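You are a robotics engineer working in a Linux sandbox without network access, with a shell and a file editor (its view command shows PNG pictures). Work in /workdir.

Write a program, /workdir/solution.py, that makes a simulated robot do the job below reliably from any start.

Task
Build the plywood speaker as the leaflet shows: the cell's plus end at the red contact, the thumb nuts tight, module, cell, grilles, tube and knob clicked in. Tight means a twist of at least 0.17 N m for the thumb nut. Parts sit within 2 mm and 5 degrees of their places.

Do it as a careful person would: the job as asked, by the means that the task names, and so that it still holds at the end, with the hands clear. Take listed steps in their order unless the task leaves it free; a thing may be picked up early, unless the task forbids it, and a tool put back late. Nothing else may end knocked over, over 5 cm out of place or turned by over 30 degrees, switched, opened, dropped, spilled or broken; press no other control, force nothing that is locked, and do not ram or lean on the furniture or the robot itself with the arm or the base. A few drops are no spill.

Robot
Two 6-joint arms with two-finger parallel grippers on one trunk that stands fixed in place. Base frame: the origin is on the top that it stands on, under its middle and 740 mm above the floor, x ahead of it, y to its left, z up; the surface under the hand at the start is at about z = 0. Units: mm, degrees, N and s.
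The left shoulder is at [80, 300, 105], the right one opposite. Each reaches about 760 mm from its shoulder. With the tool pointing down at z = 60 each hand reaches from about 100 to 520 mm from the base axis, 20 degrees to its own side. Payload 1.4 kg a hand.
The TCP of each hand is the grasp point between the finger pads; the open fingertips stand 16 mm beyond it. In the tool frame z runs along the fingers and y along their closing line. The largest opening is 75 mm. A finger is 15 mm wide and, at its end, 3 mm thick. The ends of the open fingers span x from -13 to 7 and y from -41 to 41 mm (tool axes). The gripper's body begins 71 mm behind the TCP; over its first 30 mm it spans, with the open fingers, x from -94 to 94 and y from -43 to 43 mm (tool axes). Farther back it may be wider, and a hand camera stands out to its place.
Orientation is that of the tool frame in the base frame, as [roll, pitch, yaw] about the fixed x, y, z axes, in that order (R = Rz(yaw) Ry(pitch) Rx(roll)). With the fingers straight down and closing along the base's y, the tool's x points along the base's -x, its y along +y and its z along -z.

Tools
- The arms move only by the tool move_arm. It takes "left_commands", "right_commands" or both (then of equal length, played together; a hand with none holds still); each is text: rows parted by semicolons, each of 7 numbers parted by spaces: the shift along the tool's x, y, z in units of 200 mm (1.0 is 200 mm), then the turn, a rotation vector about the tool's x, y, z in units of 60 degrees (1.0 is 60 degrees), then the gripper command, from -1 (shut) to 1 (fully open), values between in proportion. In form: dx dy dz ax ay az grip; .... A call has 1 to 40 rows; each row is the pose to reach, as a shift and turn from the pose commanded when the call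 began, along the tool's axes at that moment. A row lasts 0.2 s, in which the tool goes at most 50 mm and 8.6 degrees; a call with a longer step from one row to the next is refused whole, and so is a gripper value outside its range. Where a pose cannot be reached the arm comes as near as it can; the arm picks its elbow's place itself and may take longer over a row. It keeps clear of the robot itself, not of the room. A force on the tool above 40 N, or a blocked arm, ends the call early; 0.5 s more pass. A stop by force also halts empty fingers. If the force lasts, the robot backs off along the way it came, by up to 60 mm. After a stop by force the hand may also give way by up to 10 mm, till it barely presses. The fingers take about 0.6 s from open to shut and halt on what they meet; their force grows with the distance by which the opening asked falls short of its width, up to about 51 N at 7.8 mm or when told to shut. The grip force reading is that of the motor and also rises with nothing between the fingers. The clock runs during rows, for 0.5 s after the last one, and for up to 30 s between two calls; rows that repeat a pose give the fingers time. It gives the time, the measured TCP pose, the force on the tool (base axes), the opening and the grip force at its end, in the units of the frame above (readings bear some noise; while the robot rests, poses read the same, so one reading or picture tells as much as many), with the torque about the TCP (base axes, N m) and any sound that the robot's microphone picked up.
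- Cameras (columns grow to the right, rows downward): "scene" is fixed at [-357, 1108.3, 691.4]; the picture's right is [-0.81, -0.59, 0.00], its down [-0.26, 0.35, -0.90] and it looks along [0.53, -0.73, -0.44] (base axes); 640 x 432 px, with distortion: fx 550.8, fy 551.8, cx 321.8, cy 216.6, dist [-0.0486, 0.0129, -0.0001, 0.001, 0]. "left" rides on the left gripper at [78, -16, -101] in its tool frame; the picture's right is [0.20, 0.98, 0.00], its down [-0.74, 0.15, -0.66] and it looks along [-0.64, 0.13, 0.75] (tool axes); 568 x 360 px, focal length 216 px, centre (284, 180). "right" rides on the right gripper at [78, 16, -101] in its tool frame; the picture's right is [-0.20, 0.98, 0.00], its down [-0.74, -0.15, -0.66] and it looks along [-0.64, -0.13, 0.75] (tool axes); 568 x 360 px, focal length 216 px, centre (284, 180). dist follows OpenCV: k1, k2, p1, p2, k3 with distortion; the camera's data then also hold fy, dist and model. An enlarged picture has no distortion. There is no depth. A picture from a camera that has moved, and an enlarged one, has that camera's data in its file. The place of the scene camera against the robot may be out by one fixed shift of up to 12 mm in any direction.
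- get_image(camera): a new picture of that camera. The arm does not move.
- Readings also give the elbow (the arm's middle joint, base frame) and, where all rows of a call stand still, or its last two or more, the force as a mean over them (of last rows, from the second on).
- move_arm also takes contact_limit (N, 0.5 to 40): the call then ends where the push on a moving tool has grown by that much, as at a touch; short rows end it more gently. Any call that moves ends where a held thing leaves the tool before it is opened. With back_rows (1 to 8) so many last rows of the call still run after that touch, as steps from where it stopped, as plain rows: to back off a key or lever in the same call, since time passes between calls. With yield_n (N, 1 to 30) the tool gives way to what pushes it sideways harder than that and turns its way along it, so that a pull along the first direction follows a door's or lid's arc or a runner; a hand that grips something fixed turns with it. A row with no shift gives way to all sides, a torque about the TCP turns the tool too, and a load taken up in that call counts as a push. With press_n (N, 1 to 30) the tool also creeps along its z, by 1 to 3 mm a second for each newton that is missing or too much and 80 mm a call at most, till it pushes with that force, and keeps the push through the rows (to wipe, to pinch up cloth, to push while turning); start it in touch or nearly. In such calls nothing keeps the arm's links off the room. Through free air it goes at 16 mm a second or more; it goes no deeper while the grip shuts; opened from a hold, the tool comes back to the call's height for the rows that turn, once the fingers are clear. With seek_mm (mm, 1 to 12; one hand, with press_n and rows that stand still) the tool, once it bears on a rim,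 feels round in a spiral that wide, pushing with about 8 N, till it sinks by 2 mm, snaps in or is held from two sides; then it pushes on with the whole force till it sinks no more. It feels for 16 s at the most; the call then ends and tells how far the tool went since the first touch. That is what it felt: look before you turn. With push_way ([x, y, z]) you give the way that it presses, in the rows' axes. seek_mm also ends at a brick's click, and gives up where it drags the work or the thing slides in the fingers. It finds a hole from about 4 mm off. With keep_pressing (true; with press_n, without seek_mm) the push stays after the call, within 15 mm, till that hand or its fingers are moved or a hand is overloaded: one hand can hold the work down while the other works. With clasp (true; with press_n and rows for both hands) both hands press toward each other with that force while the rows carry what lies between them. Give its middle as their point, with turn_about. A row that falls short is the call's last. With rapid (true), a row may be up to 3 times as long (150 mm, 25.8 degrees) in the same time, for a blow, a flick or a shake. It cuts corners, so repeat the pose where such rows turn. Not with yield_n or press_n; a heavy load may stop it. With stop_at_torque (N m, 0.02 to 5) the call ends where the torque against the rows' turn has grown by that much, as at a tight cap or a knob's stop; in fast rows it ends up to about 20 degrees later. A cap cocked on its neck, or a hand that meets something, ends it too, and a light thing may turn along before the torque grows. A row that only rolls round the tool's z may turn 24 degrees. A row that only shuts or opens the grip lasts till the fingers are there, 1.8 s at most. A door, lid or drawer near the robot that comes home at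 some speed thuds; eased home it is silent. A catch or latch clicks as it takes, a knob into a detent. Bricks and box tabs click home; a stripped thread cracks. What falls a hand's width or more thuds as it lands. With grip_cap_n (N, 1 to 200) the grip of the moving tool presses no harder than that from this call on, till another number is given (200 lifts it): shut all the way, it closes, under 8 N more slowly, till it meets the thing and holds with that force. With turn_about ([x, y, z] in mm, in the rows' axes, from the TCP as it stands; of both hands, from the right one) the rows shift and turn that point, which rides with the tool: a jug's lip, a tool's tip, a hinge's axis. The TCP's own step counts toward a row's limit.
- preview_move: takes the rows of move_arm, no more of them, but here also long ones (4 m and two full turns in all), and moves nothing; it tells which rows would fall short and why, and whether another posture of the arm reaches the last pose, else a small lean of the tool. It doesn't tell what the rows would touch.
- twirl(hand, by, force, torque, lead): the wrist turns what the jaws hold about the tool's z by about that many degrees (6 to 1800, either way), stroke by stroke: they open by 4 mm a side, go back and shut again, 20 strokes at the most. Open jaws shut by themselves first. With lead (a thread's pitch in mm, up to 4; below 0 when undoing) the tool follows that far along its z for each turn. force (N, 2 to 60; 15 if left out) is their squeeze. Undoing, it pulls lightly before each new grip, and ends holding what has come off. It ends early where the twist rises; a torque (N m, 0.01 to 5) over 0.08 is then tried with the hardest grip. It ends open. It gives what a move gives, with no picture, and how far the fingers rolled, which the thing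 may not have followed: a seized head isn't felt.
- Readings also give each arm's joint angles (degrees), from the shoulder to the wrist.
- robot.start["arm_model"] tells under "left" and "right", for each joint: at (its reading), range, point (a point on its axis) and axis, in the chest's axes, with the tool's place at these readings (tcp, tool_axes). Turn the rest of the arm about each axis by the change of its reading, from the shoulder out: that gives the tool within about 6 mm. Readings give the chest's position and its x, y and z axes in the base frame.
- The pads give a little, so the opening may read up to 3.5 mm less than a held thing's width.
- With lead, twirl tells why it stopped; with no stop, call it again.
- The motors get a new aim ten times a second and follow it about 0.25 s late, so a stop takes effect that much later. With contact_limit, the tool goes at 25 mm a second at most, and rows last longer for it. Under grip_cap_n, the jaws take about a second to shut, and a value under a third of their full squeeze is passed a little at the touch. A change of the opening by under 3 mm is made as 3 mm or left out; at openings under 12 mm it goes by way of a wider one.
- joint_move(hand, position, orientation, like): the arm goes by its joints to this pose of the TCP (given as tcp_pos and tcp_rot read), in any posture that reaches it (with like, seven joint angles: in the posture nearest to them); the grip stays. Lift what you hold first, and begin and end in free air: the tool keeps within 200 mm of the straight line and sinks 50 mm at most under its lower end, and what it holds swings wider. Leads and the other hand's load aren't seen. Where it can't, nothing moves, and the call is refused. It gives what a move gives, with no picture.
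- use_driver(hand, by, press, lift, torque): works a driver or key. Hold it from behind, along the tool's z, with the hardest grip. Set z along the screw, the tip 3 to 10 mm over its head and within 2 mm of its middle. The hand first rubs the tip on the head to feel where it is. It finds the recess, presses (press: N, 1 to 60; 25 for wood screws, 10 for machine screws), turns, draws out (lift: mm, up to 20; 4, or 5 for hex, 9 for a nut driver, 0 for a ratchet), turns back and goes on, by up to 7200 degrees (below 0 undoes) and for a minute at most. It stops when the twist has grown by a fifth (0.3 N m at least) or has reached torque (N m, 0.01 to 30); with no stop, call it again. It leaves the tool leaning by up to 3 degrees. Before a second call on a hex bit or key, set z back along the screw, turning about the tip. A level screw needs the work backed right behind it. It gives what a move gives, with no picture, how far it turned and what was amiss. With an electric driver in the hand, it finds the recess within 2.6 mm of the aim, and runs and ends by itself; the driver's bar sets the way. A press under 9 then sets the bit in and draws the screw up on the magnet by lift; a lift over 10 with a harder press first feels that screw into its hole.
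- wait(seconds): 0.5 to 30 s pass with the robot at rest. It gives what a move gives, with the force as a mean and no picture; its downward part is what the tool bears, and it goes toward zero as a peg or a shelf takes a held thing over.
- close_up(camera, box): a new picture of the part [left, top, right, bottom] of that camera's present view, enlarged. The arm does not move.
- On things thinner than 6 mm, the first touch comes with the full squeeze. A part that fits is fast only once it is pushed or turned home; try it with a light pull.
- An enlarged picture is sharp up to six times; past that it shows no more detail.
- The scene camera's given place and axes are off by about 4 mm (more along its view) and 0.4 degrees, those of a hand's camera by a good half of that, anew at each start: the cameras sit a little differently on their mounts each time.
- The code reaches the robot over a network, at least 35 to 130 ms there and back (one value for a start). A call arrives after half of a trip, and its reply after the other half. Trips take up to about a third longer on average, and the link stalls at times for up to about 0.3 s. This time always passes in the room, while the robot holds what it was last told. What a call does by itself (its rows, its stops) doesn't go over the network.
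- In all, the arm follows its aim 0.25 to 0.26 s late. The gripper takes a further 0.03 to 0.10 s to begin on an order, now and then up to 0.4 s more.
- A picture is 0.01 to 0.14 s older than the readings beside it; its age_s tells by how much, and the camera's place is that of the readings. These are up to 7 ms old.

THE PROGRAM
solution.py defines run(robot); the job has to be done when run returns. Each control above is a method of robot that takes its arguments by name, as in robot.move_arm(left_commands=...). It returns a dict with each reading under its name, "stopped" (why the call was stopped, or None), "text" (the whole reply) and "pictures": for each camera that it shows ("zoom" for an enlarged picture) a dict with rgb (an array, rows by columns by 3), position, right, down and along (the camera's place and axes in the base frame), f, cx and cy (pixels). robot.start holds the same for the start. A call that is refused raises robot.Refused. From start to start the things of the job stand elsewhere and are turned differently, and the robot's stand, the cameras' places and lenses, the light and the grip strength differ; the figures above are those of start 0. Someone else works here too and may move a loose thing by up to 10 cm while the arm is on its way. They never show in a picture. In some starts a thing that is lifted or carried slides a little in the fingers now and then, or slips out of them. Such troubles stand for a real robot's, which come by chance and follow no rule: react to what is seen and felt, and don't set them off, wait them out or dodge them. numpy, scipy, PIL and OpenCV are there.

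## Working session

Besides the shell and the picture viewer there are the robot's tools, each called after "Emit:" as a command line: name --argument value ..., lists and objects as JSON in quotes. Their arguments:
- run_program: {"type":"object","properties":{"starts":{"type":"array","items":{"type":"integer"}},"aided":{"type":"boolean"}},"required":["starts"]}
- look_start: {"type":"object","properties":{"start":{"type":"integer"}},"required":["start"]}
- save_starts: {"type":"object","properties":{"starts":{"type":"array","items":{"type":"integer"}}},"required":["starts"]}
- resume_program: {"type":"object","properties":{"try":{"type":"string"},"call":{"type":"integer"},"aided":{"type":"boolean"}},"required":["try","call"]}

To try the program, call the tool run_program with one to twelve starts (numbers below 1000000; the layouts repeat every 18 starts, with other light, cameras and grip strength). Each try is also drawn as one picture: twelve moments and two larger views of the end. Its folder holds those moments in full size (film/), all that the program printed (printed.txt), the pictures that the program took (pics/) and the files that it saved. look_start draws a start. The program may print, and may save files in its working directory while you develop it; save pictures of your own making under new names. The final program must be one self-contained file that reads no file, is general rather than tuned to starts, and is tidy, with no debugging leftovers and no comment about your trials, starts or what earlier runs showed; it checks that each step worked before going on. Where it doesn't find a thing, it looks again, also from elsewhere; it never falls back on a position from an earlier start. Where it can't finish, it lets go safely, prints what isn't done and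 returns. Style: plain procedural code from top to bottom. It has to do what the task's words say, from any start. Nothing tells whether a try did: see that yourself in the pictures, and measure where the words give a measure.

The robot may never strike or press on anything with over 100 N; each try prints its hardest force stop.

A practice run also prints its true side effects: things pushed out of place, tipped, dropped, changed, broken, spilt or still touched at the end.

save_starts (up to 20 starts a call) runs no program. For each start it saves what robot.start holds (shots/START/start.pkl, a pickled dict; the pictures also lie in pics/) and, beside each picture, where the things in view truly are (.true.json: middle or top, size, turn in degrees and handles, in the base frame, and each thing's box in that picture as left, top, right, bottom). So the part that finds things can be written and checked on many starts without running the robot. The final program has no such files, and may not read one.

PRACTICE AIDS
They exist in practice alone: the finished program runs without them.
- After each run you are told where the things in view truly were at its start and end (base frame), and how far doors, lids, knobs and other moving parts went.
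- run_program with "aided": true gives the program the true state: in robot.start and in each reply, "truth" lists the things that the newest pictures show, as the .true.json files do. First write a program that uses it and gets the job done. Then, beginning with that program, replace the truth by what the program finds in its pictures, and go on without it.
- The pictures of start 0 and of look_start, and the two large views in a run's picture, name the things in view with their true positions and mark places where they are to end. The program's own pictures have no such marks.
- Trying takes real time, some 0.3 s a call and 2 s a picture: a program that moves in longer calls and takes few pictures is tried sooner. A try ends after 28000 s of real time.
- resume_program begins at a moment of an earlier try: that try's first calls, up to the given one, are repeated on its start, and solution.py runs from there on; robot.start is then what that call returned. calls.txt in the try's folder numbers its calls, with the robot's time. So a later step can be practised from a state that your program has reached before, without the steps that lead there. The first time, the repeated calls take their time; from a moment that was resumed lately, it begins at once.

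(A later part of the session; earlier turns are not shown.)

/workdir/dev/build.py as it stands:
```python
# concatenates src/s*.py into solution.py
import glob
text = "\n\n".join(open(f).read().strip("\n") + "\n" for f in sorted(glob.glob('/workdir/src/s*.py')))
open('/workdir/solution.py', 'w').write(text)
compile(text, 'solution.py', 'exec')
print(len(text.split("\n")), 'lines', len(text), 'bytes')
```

Emit:
run_program --starts '[127,128,129,130,131,132,133,136,139,141]'

```text
start 127: the program ran to its end; ended at 1917 s after 1318 calls; force stops 0; side effects: none; picture: runs/051_start127/film.png
truly, at the start (base frame, mm): speaker cabinet middle [210.0, -27.0, 49.0], turned -90.0 degrees; speaker front panel middle [360.0, -27.0, 24.0], turned -90.0 degrees; partition middle [290.0, 173.0, 34.0], turned -90.0 degrees; loudspeaker driver middle [398.0, 173.0, 28.0], turned -90.0 degrees; partition middle [290.0, 233.0, 34.0], turned -90.0 degrees; loudspeaker driver middle [438.0, 286.0, 28.0], turned -133.0 degrees; amplifier module middle [180.0, 178.0, 39.0], turned -90.0 degrees; thumb nut middle [178.0, -190.0, 19.0], turned 67.0 degrees; thumb nut middle [230.0, -227.0, 19.0], turned -90.0 degrees; thumb nut middle [146.0, -265.0, 19.0], turned 126.0 degrees; thumb nut middle [212.0, -279.0, 19.0], turned -180.0 degrees; grille middle [390.0, -232.0, 16.0], turned -90.0 degrees; grille middle [416.0, -345.0, 16.0], turned 65.0 degrees; bass tube middle [300.0, -232.0, 26.0], turned -90.0 degrees; round knob middle [300.0, -302.0, 19.0], turned -90.0 degrees; teal t-shirt middle [244.0, 487.0, 36.0], its own corners (two of the hem, then the upper outer ends) [[189.0, 442.0, 1.0], [226.0, 558.0, 1.0], [167.0, 487.0, 4.0], [268.0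, 407.0, 1.0]], the middle of its top edge [203.0, 407.0, 22.0], 14% lying open
truly, at the end (base frame, mm): speaker cabinet middle [196.0, 5.0, 49.0], turned -87.0 degrees; speaker front panel middle [195.0, 5.0, 73.0], turned -86.0 degrees; partition middle [198.0, -38.0, 48.0], turned 93.0 degrees; loudspeaker driver middle [201.0, -78.0, 65.0], turned -27.0 degrees; loudspeaker driver middle [191.0, 88.0, 65.0], turned 171.0 degrees; rechargeable cell middle [218.0, 7.0, 36.0], turned -87.0 degrees; thumb nut middle [148.0, 126.0, 83.0], turned 13.0 degrees; thumb nut middle [228.0, 131.0, 83.0], turned -87.0 degrees; thumb nut middle [163.0, -120.0, 83.0], turned 52.0 degrees; thumb nut middle [243.0, -115.0, 83.0], turned 161.0 degrees; grille middle [201.0, -79.0, 81.0], turned -26.0 degrees; grille middle [190.0, 89.0, 81.0], turned -101.0 degrees; bass tube middle [217.0, 6.0, 69.0], turned -156.0 degrees; round knob middle [172.0, 4.0, 86.0], turned -116.0 degrees; teal t-shirt middle [244.0, 487.0, 36.0], its own corners (two of the hem, then the upper outer ends) [[189.0, 442.0, 1.0], [226.0, 558.0, 1.0], [167.0, 487.0, 4.0], [268.0, 407.0, 1.0]], the middle of its top edge [203.0, 407.0, 22.0], 14% lying open; folded grey t-shirt middle [314.0, -591.0, 29.0], turned -89.0 degrees
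in its place: cell
in its place: module
in its place: partition
in its place: partition
in its place: panel
in its place: nut
trouble: the arm cannot get there
in its place: nut
in its place: nut
in its place: nut
in its place: driver
in its place: driver
in its place: grille
in its place: grille
in its place: knob
in its place: tube

start 128: the program ran to its end; ended at 1815 s after 1257 calls; force stops 0; side effects: none; picture: runs/051_start128/film.png
truly, at the start (base frame, mm): speaker cabinet middle [210.0, 23.0, 49.0], turned -90.0 degrees; speaker front panel middle [360.0, 23.0, 24.0], turned -90.0 degrees; partition middle [290.0, 223.0, 34.0], turned -90.0 degrees; loudspeaker driver middle [398.0, 223.0, 28.0], turned -90.0 degrees; partition middle [290.0, 283.0, 34.0], turned -90.0 degrees; loudspeaker driver middle [405.0, 419.0, 20.0], turned -179.0 degrees; amplifier module middle [180.0, 228.0, 39.0], turned -90.0 degrees; rechargeable cell middle [180.0, 318.0, 22.0], turned -90.0 degrees; thumb nut middle [148.0, -193.0, 19.0], turned 126.0 degrees; thumb nut middle [226.0, -154.0, 19.0], turned -113.0 degrees; thumb nut middle [144.0, -236.0, 19.0], turned -80.0 degrees; thumb nut middle [199.0, -236.0, 19.0], turned 50.0 degrees; grille middle [390.0, -182.0, 16.0], turned -90.0 degrees; grille middle [371.0, -270.0, 16.0], turned -171.0 degrees; bass tube middle [319.0, -207.0, 26.0], turned 2.0 degrees; round knob middle [300.0, -252.0, 19.0], turned -90.0 degrees
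truly, at the end (base frame, mm): speaker cabinet middle [197.0, 10.0, 49.0], turned -89.0 degrees; speaker front panel middle [198.0, 9.0, 73.0], turned -88.0 degrees; partition middle [199.0, -34.0, 48.0], turned 91.0 degrees; loudspeaker driver middle [200.0, -74.0, 65.0], turned 101.0 degrees; loudspeaker driver middle [196.0, 93.0, 65.0], turned 33.0 degrees; rechargeable cell middle [219.0, 10.0, 36.0], turned -89.0 degrees; thumb nut middle [241.0, -112.0, 83.0], turned 100.0 degrees; thumb nut middle [154.0, 132.0, 83.0], turned 94.0 degrees; thumb nut middle [161.0, -114.0, 83.0], turned -166.0 degrees; thumb nut middle [234.0, 134.0, 83.0], turned 55.0 degrees; grille middle [200.0, -75.0, 81.0], turned -40.0 degrees; grille middle [196.0, 93.0, 81.0], turned 1.0 degrees; bass tube middle [220.0, 10.0, 69.0], turned 152.0 degrees; round knob middle [173.0, 9.0, 86.0], turned -120.0 degrees; teal t-shirt middle [244.0, 537.0, 36.0], its own corners (two of the hem, then the upper outer ends) [[189.0, 492.0, 1.0], [226.0, 608.0, 1.0], [167.0, 537.0, 4.0], [268.0, 457.0, 1.0]], the middle of its top edge [203.0, 457.0, 22.0], 14% lying open; folded grey t-shirt middle [314.0, -541.0, 29.0], turned -89.0 degrees
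trouble: a nut is not to be found
in its place: cell
in its place: module
in its place: partition
in its place: partition
in its place: panel
in its place: nut
in its place: nut
in its place: nut
in its place: nut
in its place: driver
in its place: driver
in its place: grille
in its place: grille
in its place: knob
in its place: tube

start 129: the program ran to its end; ended at 1952 s after 1382 calls; force stops 0; side effects: none; picture: runs/051_start129/film.png
truly, at the start (base frame, mm): speaker cabinet middle [260.0, -30.0, 49.0], turned -90.0 degrees; speaker front panel middle [410.0, -29.0, 24.0], turned -90.0 degrees; partition middle [340.0, 170.0, 34.0], turned -90.0 degrees; loudspeaker driver middle [448.0, 171.0, 28.0], turned -90.0 degrees; partition middle [339.0, 230.0, 34.0], turned -90.0 degrees; loudspeaker driver middle [488.0, 369.0, 21.0], turned 11.0 degrees; amplifier module middle [230.0, 175.0, 39.0], turned -90.0 degrees; rechargeable cell middle [191.0, 269.0, 20.0], turned 123.0 degrees; thumb nut middle [281.0, -230.0, 19.0], turned -90.0 degrees; thumb nut middle [213.0, -324.0, 19.0], turned 78.0 degrees; thumb nut middle [290.0, -336.0, 19.0], turned -94.0 degrees; grille middle [437.0, -212.0, 16.0], turned 81.0 degrees; grille middle [508.0, -358.0, 14.0], turned -137.0 degrees; bass tube middle [351.0, -235.0, 26.0], turned -90.0 degrees; round knob middle [352.0, -305.0, 19.0], turned -90.0 degrees; teal t-shirt middle [294.0, 487.0, 36.0], its own corners (two of the hem, then the upper outer ends) [[239.0, 442.0, 1.0], [276.0, 558.0, 1.0], [217.0, 487.0, 4.0], [318.0, 407.0, 1.0]], the middle of its top edge [253.0, 407.0, 22.0], 14% lying open
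truly, at the end (base frame, mm): speaker cabinet middle [244.0, 1.0, 49.0], turned -90.0 degrees; speaker front panel middle [243.0, 1.0, 73.0], turned -90.0 degrees; loudspeaker driver middle [243.0, -82.0, 65.0], turned -122.0 degrees; loudspeaker driver middle [244.0, 85.0, 65.0], turned 4.0 degrees; amplifier module middle [220.0, 1.0, 69.0], turned -90.0 degrees; thumb nut middle [205.0, 124.0, 83.0], turned 67.0 degrees; thumb nut middle [285.0, 124.0, 83.0], turned -116.0 degrees; thumb nut middle [203.0, -122.0, 83.0], turned 154.0 degrees; thumb nut middle [283.0, -122.0, 83.0], turned -168.0 degrees; grille middle [243.0, -83.0, 81.0], turned 139.0 degrees; grille middle [244.0, 85.0, 81.0], turned 20.0 degrees; bass tube middle [265.0, 1.0, 69.0], turned 57.0 degrees; round knob middle [220.0, 1.0, 86.0], turned -21.0 degrees; teal t-shirt middle [294.0, 487.0, 36.0], its own corners (two of the hem, then the upper outer ends) [[239.0, 442.0, 1.0], [276.0, 558.0, 1.0], [217.0, 487.0, 4.0], [318.0, 407.0, 1.0]], the middle of its top edge [253.0, 407.0, 22.0], 14% lying open; folded grey t-shirt middle [364.0, -591.0, 29.0], turned -89.0 degrees; folded grey t-shirt middle [381.0, -586.0, 9.0], turned -91.0 degrees
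in its place: cell
in its place: module
in its place: partition
in its place: partition
in its place: panel
in its place: nut
in its place: nut
in its place: nut
trouble: the nut is not where it was
in its place: nut
in its place: driver
in its place: driver
in its place: grille
in its place: grille
in its place: knob
in its place: tube

start 130: the program ran to its end; ended at 1769 s after 1200 calls; force stops 0; side effects: none; picture: runs/051_start130/film.png
truly, at the start (base frame, mm): speaker cabinet middle [209.0, -40.0, 49.0], turned -122.0 degrees; speaker front panel middle [410.0, -27.0, 24.0], turned -90.0 degrees; partition middle [340.0, 173.0, 34.0], turned -90.0 degrees; loudspeaker driver middle [448.0, 173.0, 28.0], turned -90.0 degrees; partition middle [340.0, 233.0, 34.0], turned -90.0 degrees; loudspeaker driver middle [401.0, 278.0, 28.0], turned 103.0 degrees; amplifier module middle [230.0, 178.0, 39.0], turned -90.0 degrees; rechargeable cell middle [230.0, 268.0, 22.0], turned -90.0 degrees; thumb nut middle [280.0, -227.0, 19.0], turned -90.0 degrees; thumb nut middle [216.0, -304.0, 19.0], turned -45.0 degrees; thumb nut middle [263.0, -337.0, 19.0], turned 96.0 degrees; grille middle [440.0, -232.0, 16.0], turned -90.0 degrees; grille middle [440.0, -322.0, 16.0], turned -90.0 degrees; bass tube middle [350.0, -232.0, 26.0], turned -90.0 degrees; round knob middle [350.0, -302.0, 19.0], turned -90.0 degrees; teal t-shirt middle [294.0, 487.0, 36.0], its own corners (two of the hem, then the upper outer ends) [[239.0, 442.0, 1.0], [276.0, 558.0, 1.0], [217.0, 487.0, 4.0], [318.0, 407.0, 1.0]], the middle of its top edge [253.0, 407.0, 22.0], 14% lying open
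truly, at the end (base frame, mm): speaker cabinet middle [237.0, 9.0, 49.0], turned -89.0 degrees; speaker front panel middle [237.0, 10.0, 73.0], turned -89.0 degrees; partition middle [238.0, -34.0, 48.0], turned -89.0 degrees; loudspeaker driver middle [238.0, -74.0, 65.0], turned -110.0 degrees; loudspeaker driver middle [236.0, 94.0, 65.0], turned 54.0 degrees; amplifier module middle [213.0, 9.0, 69.0], turned -89.0 degrees; thumb nut middle [276.0, 133.0, 83.0], turned 68.0 degrees; thumb nut middle [196.0, 132.0, 83.0], turned -56.0 degrees; thumb nut middle [199.0, -114.0, 83.0], turned -18.0 degrees; grille middle [238.0, -74.0, 81.0], turned -108.0 degrees; grille middle [236.0, 94.0, 81.0], turned 91.0 degrees; bass tube middle [259.0, 10.0, 69.0], turned 70.0 degrees; round knob middle [213.0, 9.0, 86.0], turned 81.0 degrees; teal t-shirt middle [294.0, 487.0, 36.0], its own corners (two of the hem, then the upper outer ends) [[239.0, 442.0, 1.0], [276.0, 558.0, 1.0], [217.0, 487.0, 4.0], [318.0, 407.0, 1.0]], the middle of its top edge [253.0, 407.0, 22.0], 14% lying open; folded grey t-shirt middle [364.0, -591.0, 29.0], turned -89.0 degrees; folded grey t-shirt middle [381.0, -586.0, 9.0], turned -91.0 degrees
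in its place: cell
in its place: module
in its place: partition
in its place: partition
in its place: panel
in its place: nut
in its place: nut
in its place: nut
in its place: nut
in its place: driver
in its place: driver
in its place: grille
in its place: grille
in its place: knob
in its place: tube

start 131: the program ran to its end; ended at 1907 s after 1313 calls; force stops 0; side effects: none; picture: runs/051_start131/film.png
truly, at the start (base frame, mm): speaker cabinet middle [206.0, 70.0, 44.0], turned 47.0 degrees; speaker front panel middle [410.0, 73.0, 24.0], turned -90.0 degrees; partition middle [340.0, 273.0, 34.0], turned -90.0 degrees; loudspeaker driver middle [448.0, 273.0, 28.0], turned -90.0 degrees; partition middle [340.0, 333.0, 34.0], turned -90.0 degrees; loudspeaker driver middle [474.0, 420.0, 28.0], turned 172.0 degrees; amplifier module middle [230.0, 278.0, 39.0], turned -90.0 degrees; rechargeable cell middle [230.0, 368.0, 22.0], turned -90.0 degrees; thumb nut middle [196.0, -105.0, 19.0], turned 159.0 degrees; thumb nut middle [264.0, -104.0, 19.0], turned -6.0 degrees; thumb nut middle [242.0, -165.0, 19.0], turned 92.0 degrees; thumb nut middle [273.0, -216.0, 19.0], turned 127.0 degrees; grille middle [440.0, -132.0, 16.0], turned -90.0 degrees; grille middle [469.0, -239.0, 16.0], turned 14.0 degrees; bass tube middle [350.0, -132.0, 26.0], turned -90.0 degrees; round knob middle [360.0, -216.0, 19.0], turned 43.0 degrees
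truly, at the end (base frame, mm): speaker cabinet middle [237.0, 57.0, 49.0], turned -90.0 degrees; speaker front panel middle [237.0, 57.0, 73.0], turned -90.0 degrees; loudspeaker driver middle [238.0, -27.0, 65.0], turned 179.0 degrees; loudspeaker driver middle [237.0, 141.0, 65.0], turned -140.0 degrees; amplifier module middle [213.0, 56.0, 69.0], turned -89.0 degrees; rechargeable cell middle [259.0, 57.0, 36.0], turned -90.0 degrees; thumb nut middle [197.0, 179.0, 83.0], turned 167.0 degrees; thumb nut middle [198.0, -67.0, 83.0], turned 84.0 degrees; thumb nut middle [277.0, 180.0, 83.0], turned 173.0 degrees; thumb nut middle [278.0, -66.0, 83.0], turned 71.0 degrees; grille middle [238.0, -27.0, 81.0], turned -42.0 degrees; grille middle [236.0, 141.0, 81.0], turned -38.0 degrees; bass tube middle [259.0, 57.0, 69.0], turned -171.0 degrees; round knob middle [213.0, 56.0, 86.0], turned -9.0 degrees; folded grey t-shirt middle [364.0, -491.0, 29.0], turned -89.0 degrees; folded grey t-shirt middle [381.0, -486.0, 9.0], turned -91.0 degrees
in its place: cell
in its place: module
in its place: partition
in its place: partition
in its place: panel
in its place: nut
trouble: the nut is not seen in the fingers
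trouble: the nut is not seen in the fingers
in its place: nut
in its place: nut
in its place: nut
in its place: driver
in its place: driver
in its place: grille
in its place: grille
in its place: knob
in its place: tube

start 132: the program ran to its end; ended at 2964 s after 1961 calls; force stops 0; side effects: none; picture: runs/051_start132/film.png
truly, at the start (base frame, mm): speaker cabinet middle [223.0, -81.0, 49.0], turned -67.0 degrees; speaker front panel middle [410.0, -77.0, 24.0], turned -90.0 degrees; partition middle [340.0, 123.0, 34.0], turned -90.0 degrees; loudspeaker driver middle [448.0, 123.0, 28.0], turned -90.0 degrees; partition middle [340.0, 183.0, 34.0], turned -90.0 degrees; loudspeaker driver middle [533.0, 280.0, 20.0], turned 115.0 degrees; amplifier module middle [230.0, 128.0, 39.0], turned -90.0 degrees; thumb nut middle [225.0, -277.0, 19.0], turned -90.0 degrees; thumb nut middle [307.0, -286.0, 19.0], turned 178.0 degrees; thumb nut middle [200.0, -324.0, 19.0], turned -30.0 degrees; thumb nut middle [265.0, -365.0, 19.0], turned -57.0 degrees; grille middle [440.0, -282.0, 16.0], turned -90.0 degrees; grille middle [444.0, -399.0, 16.0], turned 56.0 degrees; bass tube middle [350.0, -282.0, 26.0], turned -90.0 degrees; round knob middle [346.0, -392.0, 19.0], turned -113.0 degrees; teal t-shirt middle [294.0, 437.0, 36.0], its own corners (two of the hem, then the upper outer ends) [[239.0, 392.0, 1.0], [276.0, 508.0, 1.0], [217.0, 437.0, 4.0], [318.0, 357.0, 1.0]], the middle of its top edge [253.0, 357.0, 22.0], 14% lying open
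truly, at the end (base frame, mm): speaker cabinet middle [245.0, -43.0, 49.0], turned -89.0 degrees; speaker front panel middle [245.0, -42.0, 73.0], turned -89.0 degrees; loudspeaker driver middle [448.0, 123.0, 28.0], turned -90.0 degrees; partition middle [244.0, 2.0, 48.0], turned -89.0 degrees; loudspeaker driver middle [533.0, 280.0, 20.0], turned 115.0 degrees; amplifier module middle [221.0, -43.0, 69.0], turned -89.0 degrees; thumb nut middle [202.0, 80.0, 83.0], turned -146.0 degrees; thumb nut middle [282.0, 81.0, 83.0], turned -153.0 degrees; thumb nut middle [238.0, -406.0, 19.0], turned 75.0 degrees; thumb nut middle [207.0, -166.0, 83.0], turned -36.0 degrees; grille middle [441.0, -282.0, 16.0], turned -90.0 degrees; grille middle [445.0, -399.0, 16.0], turned 56.0 degrees; bass tube middle [351.0, -283.0, 26.0], turned -90.0 degrees; round knob middle [347.0, -393.0, 19.0], turned -113.0 degrees; teal t-shirt middle [294.0, 437.0, 36.0], its own corners (two of the hem, then the upper outer ends) [[239.0, 392.0, 1.0], [276.0, 508.0, 1.0], [217.0, 437.0, 4.0], [318.0, 357.0, 1.0]], the middle of its top edge [253.0, 357.0, 22.0], 14% lying open; folded grey t-shirt middle [364.0, -641.0, 29.0], turned -89.0 degrees
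in its place: cell
in its place: module
in its place: partition
in its place: partition
in its place: panel
in its place: nut
in its place: nut
trouble: the nut is not where it was
in its place: nut
trouble: the fingers do not get to the nut
trouble: the fingers do not get to the nut
trouble: the fingers do not get to the nut
trouble: the nut is not where it was
trouble: the nut is not where it was
trouble: the nut is not where it was
trouble: a nut is not to be found
trouble: a nut is not to be found
trouble: a nut is not to be found
trouble: a nut is not to be found
trouble: a nut is not to be found
trouble: a nut is not to be found
trouble: a nut is not to be found
trouble: a nut is not to be found
Stopped: too many troubles. Not done: nut, driver, driver, grille, grille, knob, tube

start 133: the program ran to its end; ended at 1782 s after 1187 calls; force stops 0; side effects: none; picture: runs/051_start133/film.png
truly, at the start (base frame, mm): speaker cabinet middle [223.0, -5.0, 49.0], turned 100.0 degrees; speaker front panel middle [410.0, -27.0, 24.0], turned -90.0 degrees; partition middle [340.0, 173.0, 34.0], turned -90.0 degrees; loudspeaker driver middle [448.0, 173.0, 28.0], turned -90.0 degrees; partition middle [340.0, 233.0, 34.0], turned -90.0 degrees; loudspeaker driver middle [421.0, 291.0, 28.0], turned 51.0 degrees; amplifier module middle [230.0, 178.0, 39.0], turned -90.0 degrees; rechargeable cell middle [192.0, 262.0, 20.0], turned -64.0 degrees; thumb nut middle [216.0, -218.0, 19.0], turned -56.0 degrees; thumb nut middle [296.0, -213.0, 19.0], turned -60.0 degrees; thumb nut middle [212.0, -344.0, 19.0], turned 84.0 degrees; thumb nut middle [248.0, -298.0, 19.0], turned -40.0 degrees; grille middle [440.0, -232.0, 16.0], turned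 -90.0 degrees; grille middle [507.0, -333.0, 14.0], turned -144.0 degrees; bass tube middle [350.0, -232.0, 26.0], turned -90.0 degrees; round knob middle [350.0, -302.0, 19.0], turned -90.0 degrees
truly, at the end (base frame, mm): speaker cabinet middle [240.0, 6.0, 49.0], turned -90.0 degrees; speaker front panel middle [240.0, 6.0, 73.0], turned -90.0 degrees; loudspeaker driver middle [241.0, -78.0, 65.0], turned 139.0 degrees; loudspeaker driver middle [240.0, 90.0, 65.0], turned -70.0 degrees; amplifier module middle [216.0, 6.0, 69.0], turned -90.0 degrees; rechargeable cell middle [262.0, 6.0, 36.0], turned -90.0 degrees; thumb nut middle [281.0, -117.0, 83.0], turned -85.0 degrees; thumb nut middle [199.0, 128.0, 83.0], turned -138.0 degrees; thumb nut middle [201.0, -118.0, 83.0], turned -164.0 degrees; thumb nut middle [279.0, 129.0, 83.0], turned -171.0 degrees; grille middle [241.0, -78.0, 81.0], turned -1.0 degrees; grille middle [240.0, 90.0, 81.0], turned -77.0 degrees; bass tube middle [262.0, 7.0, 69.0], turned -154.0 degrees; round knob middle [216.0, 6.0, 86.0], turned -131.0 degrees; teal t-shirt middle [294.0, 487.0, 36.0], its own corners (two of the hem, then the upper outer ends) [[239.0, 442.0, 1.0], [276.0, 558.0, 1.0], [217.0, 487.0, 4.0], [318.0, 407.0, 1.0]], the middle of its top edge [253.0, 407.0, 22.0], 14% lying open; folded grey t-shirt middle [364.0, -591.0, 29.0], turned -89.0 degrees
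in its place: cell
in its place: module
in its place: partition
in its place: partition
in its place: panel
in its place: nut
in its place: nut
in its place: nut
trouble: the nut is not where it was
in its place: nut
in its place: driver
in its place: driver
in its place: grille
in its place: grille
in its place: knob
in its place: tube

start 136: the program ran to its end; ended at 1885 s after 1313 calls; force stops 0; side effects: none; picture: runs/051_start136/film.png
truly, at the start (base frame, mm): speaker cabinet middle [233.0, 53.0, 49.0], turned -86.0 degrees; speaker front panel middle [360.0, 23.0, 24.0], turned -90.0 degrees; partition middle [290.0, 223.0, 34.0], turned -90.0 degrees; loudspeaker driver middle [398.0, 223.0, 28.0], turned -90.0 degrees; partition middle [290.0, 283.0, 34.0], turned -90.0 degrees; loudspeaker driver middle [301.0, 342.0, 28.0], turned 108.0 degrees; amplifier module middle [180.0, 228.0, 39.0], turned -90.0 degrees; rechargeable cell middle [140.0, 335.0, 20.0], turned 66.0 degrees; thumb nut middle [205.0, -138.0, 19.0], turned 166.0 degrees; thumb nut middle [230.0, -177.0, 19.0], turned -90.0 degrees; thumb nut middle [255.0, -271.0, 19.0], turned -21.0 degrees; grille middle [418.0, -180.0, 16.0], turned -145.0 degrees; grille middle [431.0, -305.0, 16.0], turned -140.0 degrees; round knob middle [300.0, -252.0, 19.0], turned -90.0 degrees; folded grey t-shirt middle [314.0, -541.0, 29.0], turned -89.0 degrees; folded grey t-shirt middle [331.0, -536.0, 9.0], turned -91.0 degrees
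truly, at the end (base frame, mm): speaker cabinet middle [191.0, 34.0, 49.0], turned -91.0 degrees; speaker front panel middle [191.0, 34.0, 73.0], turned -91.0 degrees; partition middle [190.0, -10.0, 48.0], turned -91.0 degrees; loudspeaker driver middle [190.0, -49.0, 65.0], turned -32.0 degrees; loudspeaker driver middle [193.0, 118.0, 65.0], turned 47.0 degrees; rechargeable cell middle [213.0, 34.0, 36.0], turned -91.0 degrees; thumb nut middle [153.0, 158.0, 83.0], turned 90.0 degrees; thumb nut middle [233.0, 156.0, 83.0], turned 81.0 degrees; thumb nut middle [148.0, -88.0, 83.0], turned 178.0 degrees; grille middle [189.0, -49.0, 81.0], turned -87.0 degrees; grille middle [193.0, 118.0, 81.0], turned 46.0 degrees; bass tube middle [213.0, 34.0, 69.0], turned -162.0 degrees; round knob middle [167.0, 35.0, 86.0], turned -142.0 degrees; teal t-shirt middle [244.0, 537.0, 36.0], its own corners (two of the hem, then the upper outer ends) [[189.0, 492.0, 1.0], [226.0, 608.0, 1.0], [167.0, 537.0, 4.0], [268.0, 457.0, 1.0]], the middle of its top edge [203.0, 457.0, 22.0], 14% lying open; folded grey t-shirt middle [314.0, -541.0, 29.0], turned -89.0 degrees; folded grey t-shirt middle [331.0, -536.0, 9.0], turned -91.0 degrees
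trouble: the fingers do not get to the cell
in its place: cell
in its place: module
in its place: partition
in its place: partition
in its place: panel
in its place: nut
in its place: nut
in its place: nut
in its place: nut
in its place: driver
in its place: driver
in its place: grille
in its place: grille
in its place: knob
in its place: tube

start 139: the program ran to its end; ended at 1432 s after 968 calls; force stops 0; side effects: sp panel is still touched; sp nut2 is still touched; picture: runs/051_start139/film.png
truly, at the start (base frame, mm): speaker cabinet middle [210.0, 23.0, 49.0], turned -90.0 degrees; speaker front panel middle [360.0, 23.0, 24.0], turned -90.0 degrees; partition middle [290.0, 223.0, 34.0], turned -90.0 degrees; loudspeaker driver middle [398.0, 223.0, 28.0], turned -90.0 degrees; partition middle [290.0, 283.0, 34.0], turned -90.0 degrees; loudspeaker driver middle [427.0, 399.0, 17.0], turned -160.0 degrees; amplifier module middle [180.0, 228.0, 39.0], turned -90.0 degrees; rechargeable cell middle [180.0, 318.0, 22.0], turned -90.0 degrees; thumb nut middle [170.0, -143.0, 19.0], turned -120.0 degrees; thumb nut middle [230.0, -177.0, 19.0], turned -90.0 degrees; thumb nut middle [207.0, -239.0, 19.0], turned -86.0 degrees; thumb nut middle [261.0, -271.0, 19.0], turned -33.0 degrees; grille middle [383.0, -195.0, 16.0], turned 90.0 degrees; grille middle [375.0, -304.0, 16.0], turned -162.0 degrees; bass tube middle [300.0, -182.0, 26.0], turned -90.0 degrees; round knob middle [300.0, -252.0, 19.0], turned -90.0 degrees
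truly, at the end (base frame, mm): speaker cabinet middle [238.0, -222.0, 59.0], turned -92.0 degrees; speaker front panel middle [231.0, -221.0, 83.0], turned -92.0 degrees; loudspeaker driver middle [398.0, 223.0, 28.0], turned -90.0 degrees; partition middle [239.0, -178.0, 58.0], turned -92.0 degrees; loudspeaker driver middle [427.0, 399.0, 17.0], turned -160.0 degrees; thumb nut middle [195.0, -97.0, 82.0], turned -21.0 degrees; thumb nut middle [272.0, -100.0, 102.0], turned 123.0 degrees; grille middle [383.0, -195.0, 16.0], turned 90.0 degrees; grille middle [375.0, -304.0, 16.0], turned -162.0 degrees; project board middle [290.0, 23.0, 12.0], turned -90.0 degrees; teal t-shirt middle [244.0, 537.0, 36.0], its own corners (two of the hem, then the upper outer ends) [[189.0, 492.0, 1.0], [226.0, 608.0, 1.0], [167.0, 537.0, 4.0], [268.0, 457.0, 1.0]], the middle of its top edge [203.0, 457.0, 22.0], 14% lying open; leaflet middle [573.0, 59.0, 133.0], turned -90.0 degrees; banana plug middle [66.0, 648.0, 6.0], turned 180.0 degrees; banana plug middle [24.0, 648.0, 6.0], turned 180.0 degrees; banana plug middle [-14.0, 648.0, 6.0], turned -180.0 degrees; folded grey t-shirt middle [331.0, -536.0, 9.0], turned -91.0 degrees
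in its place: cell
in its place: module
in its place: partition
in its place: partition
in its place: panel
in its place: nut
in its place: nut
trouble: the nut is not where it was
in its place: nut
trouble: the fingers do not get to the nut
trouble: the speaker is not where it was
trouble: out of reach
trouble: out of reach
trouble: out of reach
trouble: out of reach
trouble: out of reach
trouble: out of reach
trouble: out of reach
trouble: out of reach
trouble: out of reach
trouble: out of reach
trouble: out of reach
trouble: out of reach
Stopped: too many troubles. Not done: nut, driver, driver, grille, grille, knob, tube
trouble: the nut is not seen in the fingers
trouble: the nut is not seen in the fingers
trouble: the nut is not seen in the fingers
Not done: taking the hands clear

start 141: the program ran to its end; ended at 1820 s after 1207 calls; force stops 0; side effects: none; picture: runs/051_start141/film.png
truly, at the start (base frame, mm): speaker cabinet middle [210.0, 23.0, 49.0], turned -90.0 degrees; speaker front panel middle [360.0, 23.0, 24.0], turned -90.0 degrees; partition middle [290.0, 223.0, 34.0], turned -90.0 degrees; loudspeaker driver middle [398.0, 223.0, 28.0], turned -90.0 degrees; partition middle [290.0, 283.0, 34.0], turned -90.0 degrees; loudspeaker driver middle [440.0, 299.0, 28.0], turned 91.0 degrees; amplifier module middle [180.0, 228.0, 39.0], turned -90.0 degrees; rechargeable cell middle [148.0, 311.0, 20.0], turned 82.0 degrees; thumb nut middle [186.0, -143.0, 19.0], turned -139.0 degrees; thumb nut middle [256.0, -183.0, 19.0], turned 108.0 degrees; thumb nut middle [175.0, -232.0, 19.0], turned -90.0 degrees; thumb nut middle [213.0, -277.0, 19.0], turned 60.0 degrees; grille middle [411.0, -190.0, 16.0], turned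 -122.0 degrees; grille middle [459.0, -299.0, 13.0], turned -130.0 degrees; bass tube middle [300.0, -182.0, 26.0], turned -90.0 degrees; round knob middle [309.0, -274.0, 19.0], turned -6.0 degrees
truly, at the end (base frame, mm): speaker cabinet middle [190.0, 30.0, 49.0], turned -91.0 degrees; speaker front panel middle [189.0, 31.0, 73.0], turned -91.0 degrees; loudspeaker driver middle [187.0, -53.0, 65.0], turned -42.0 degrees; loudspeaker driver middle [191.0, 114.0, 65.0], turned -30.0 degrees; amplifier module middle [166.0, 31.0, 69.0], turned -92.0 degrees; rechargeable cell middle [212.0, 30.0, 36.0], turned -91.0 degrees; thumb nut middle [153.0, 154.0, 83.0], turned -37.0 degrees; thumb nut middle [233.0, 152.0, 83.0], turned 50.0 degrees; thumb nut middle [147.0, -92.0, 83.0], turned -52.0 degrees; thumb nut middle [227.0, -94.0, 83.0], turned 52.0 degrees; grille middle [187.0, -53.0, 81.0], turned -74.0 degrees; grille middle [191.0, 115.0, 81.0], turned -62.0 degrees; bass tube middle [211.0, 30.0, 69.0], turned -151.0 degrees; round knob middle [166.0, 31.0, 86.0], turned -48.0 degrees; teal t-shirt middle [244.0, 537.0, 36.0], its own corners (two of the hem, then the upper outer ends) [[189.0, 492.0, 1.0], [226.0, 608.0, 1.0], [167.0, 537.0, 4.0], [268.0, 457.0, 1.0]], the middle of its top edge [203.0, 457.0, 22.0], 14% lying open; folded grey t-shirt middle [314.0, -541.0, 29.0], turned -89.0 degrees
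trouble: the fingers do not get to the cell
in its place: cell
in its place: module
in its place: partition
in its place: partition
in its place: panel
trouble: the fingers do not get to the nut
in its place: nut
in its place: nut
in its place: nut
in its place: nut
in its place: driver
in its place: driver
in its place: grille
in its place: grille
in its place: knob
in its place: tube
```

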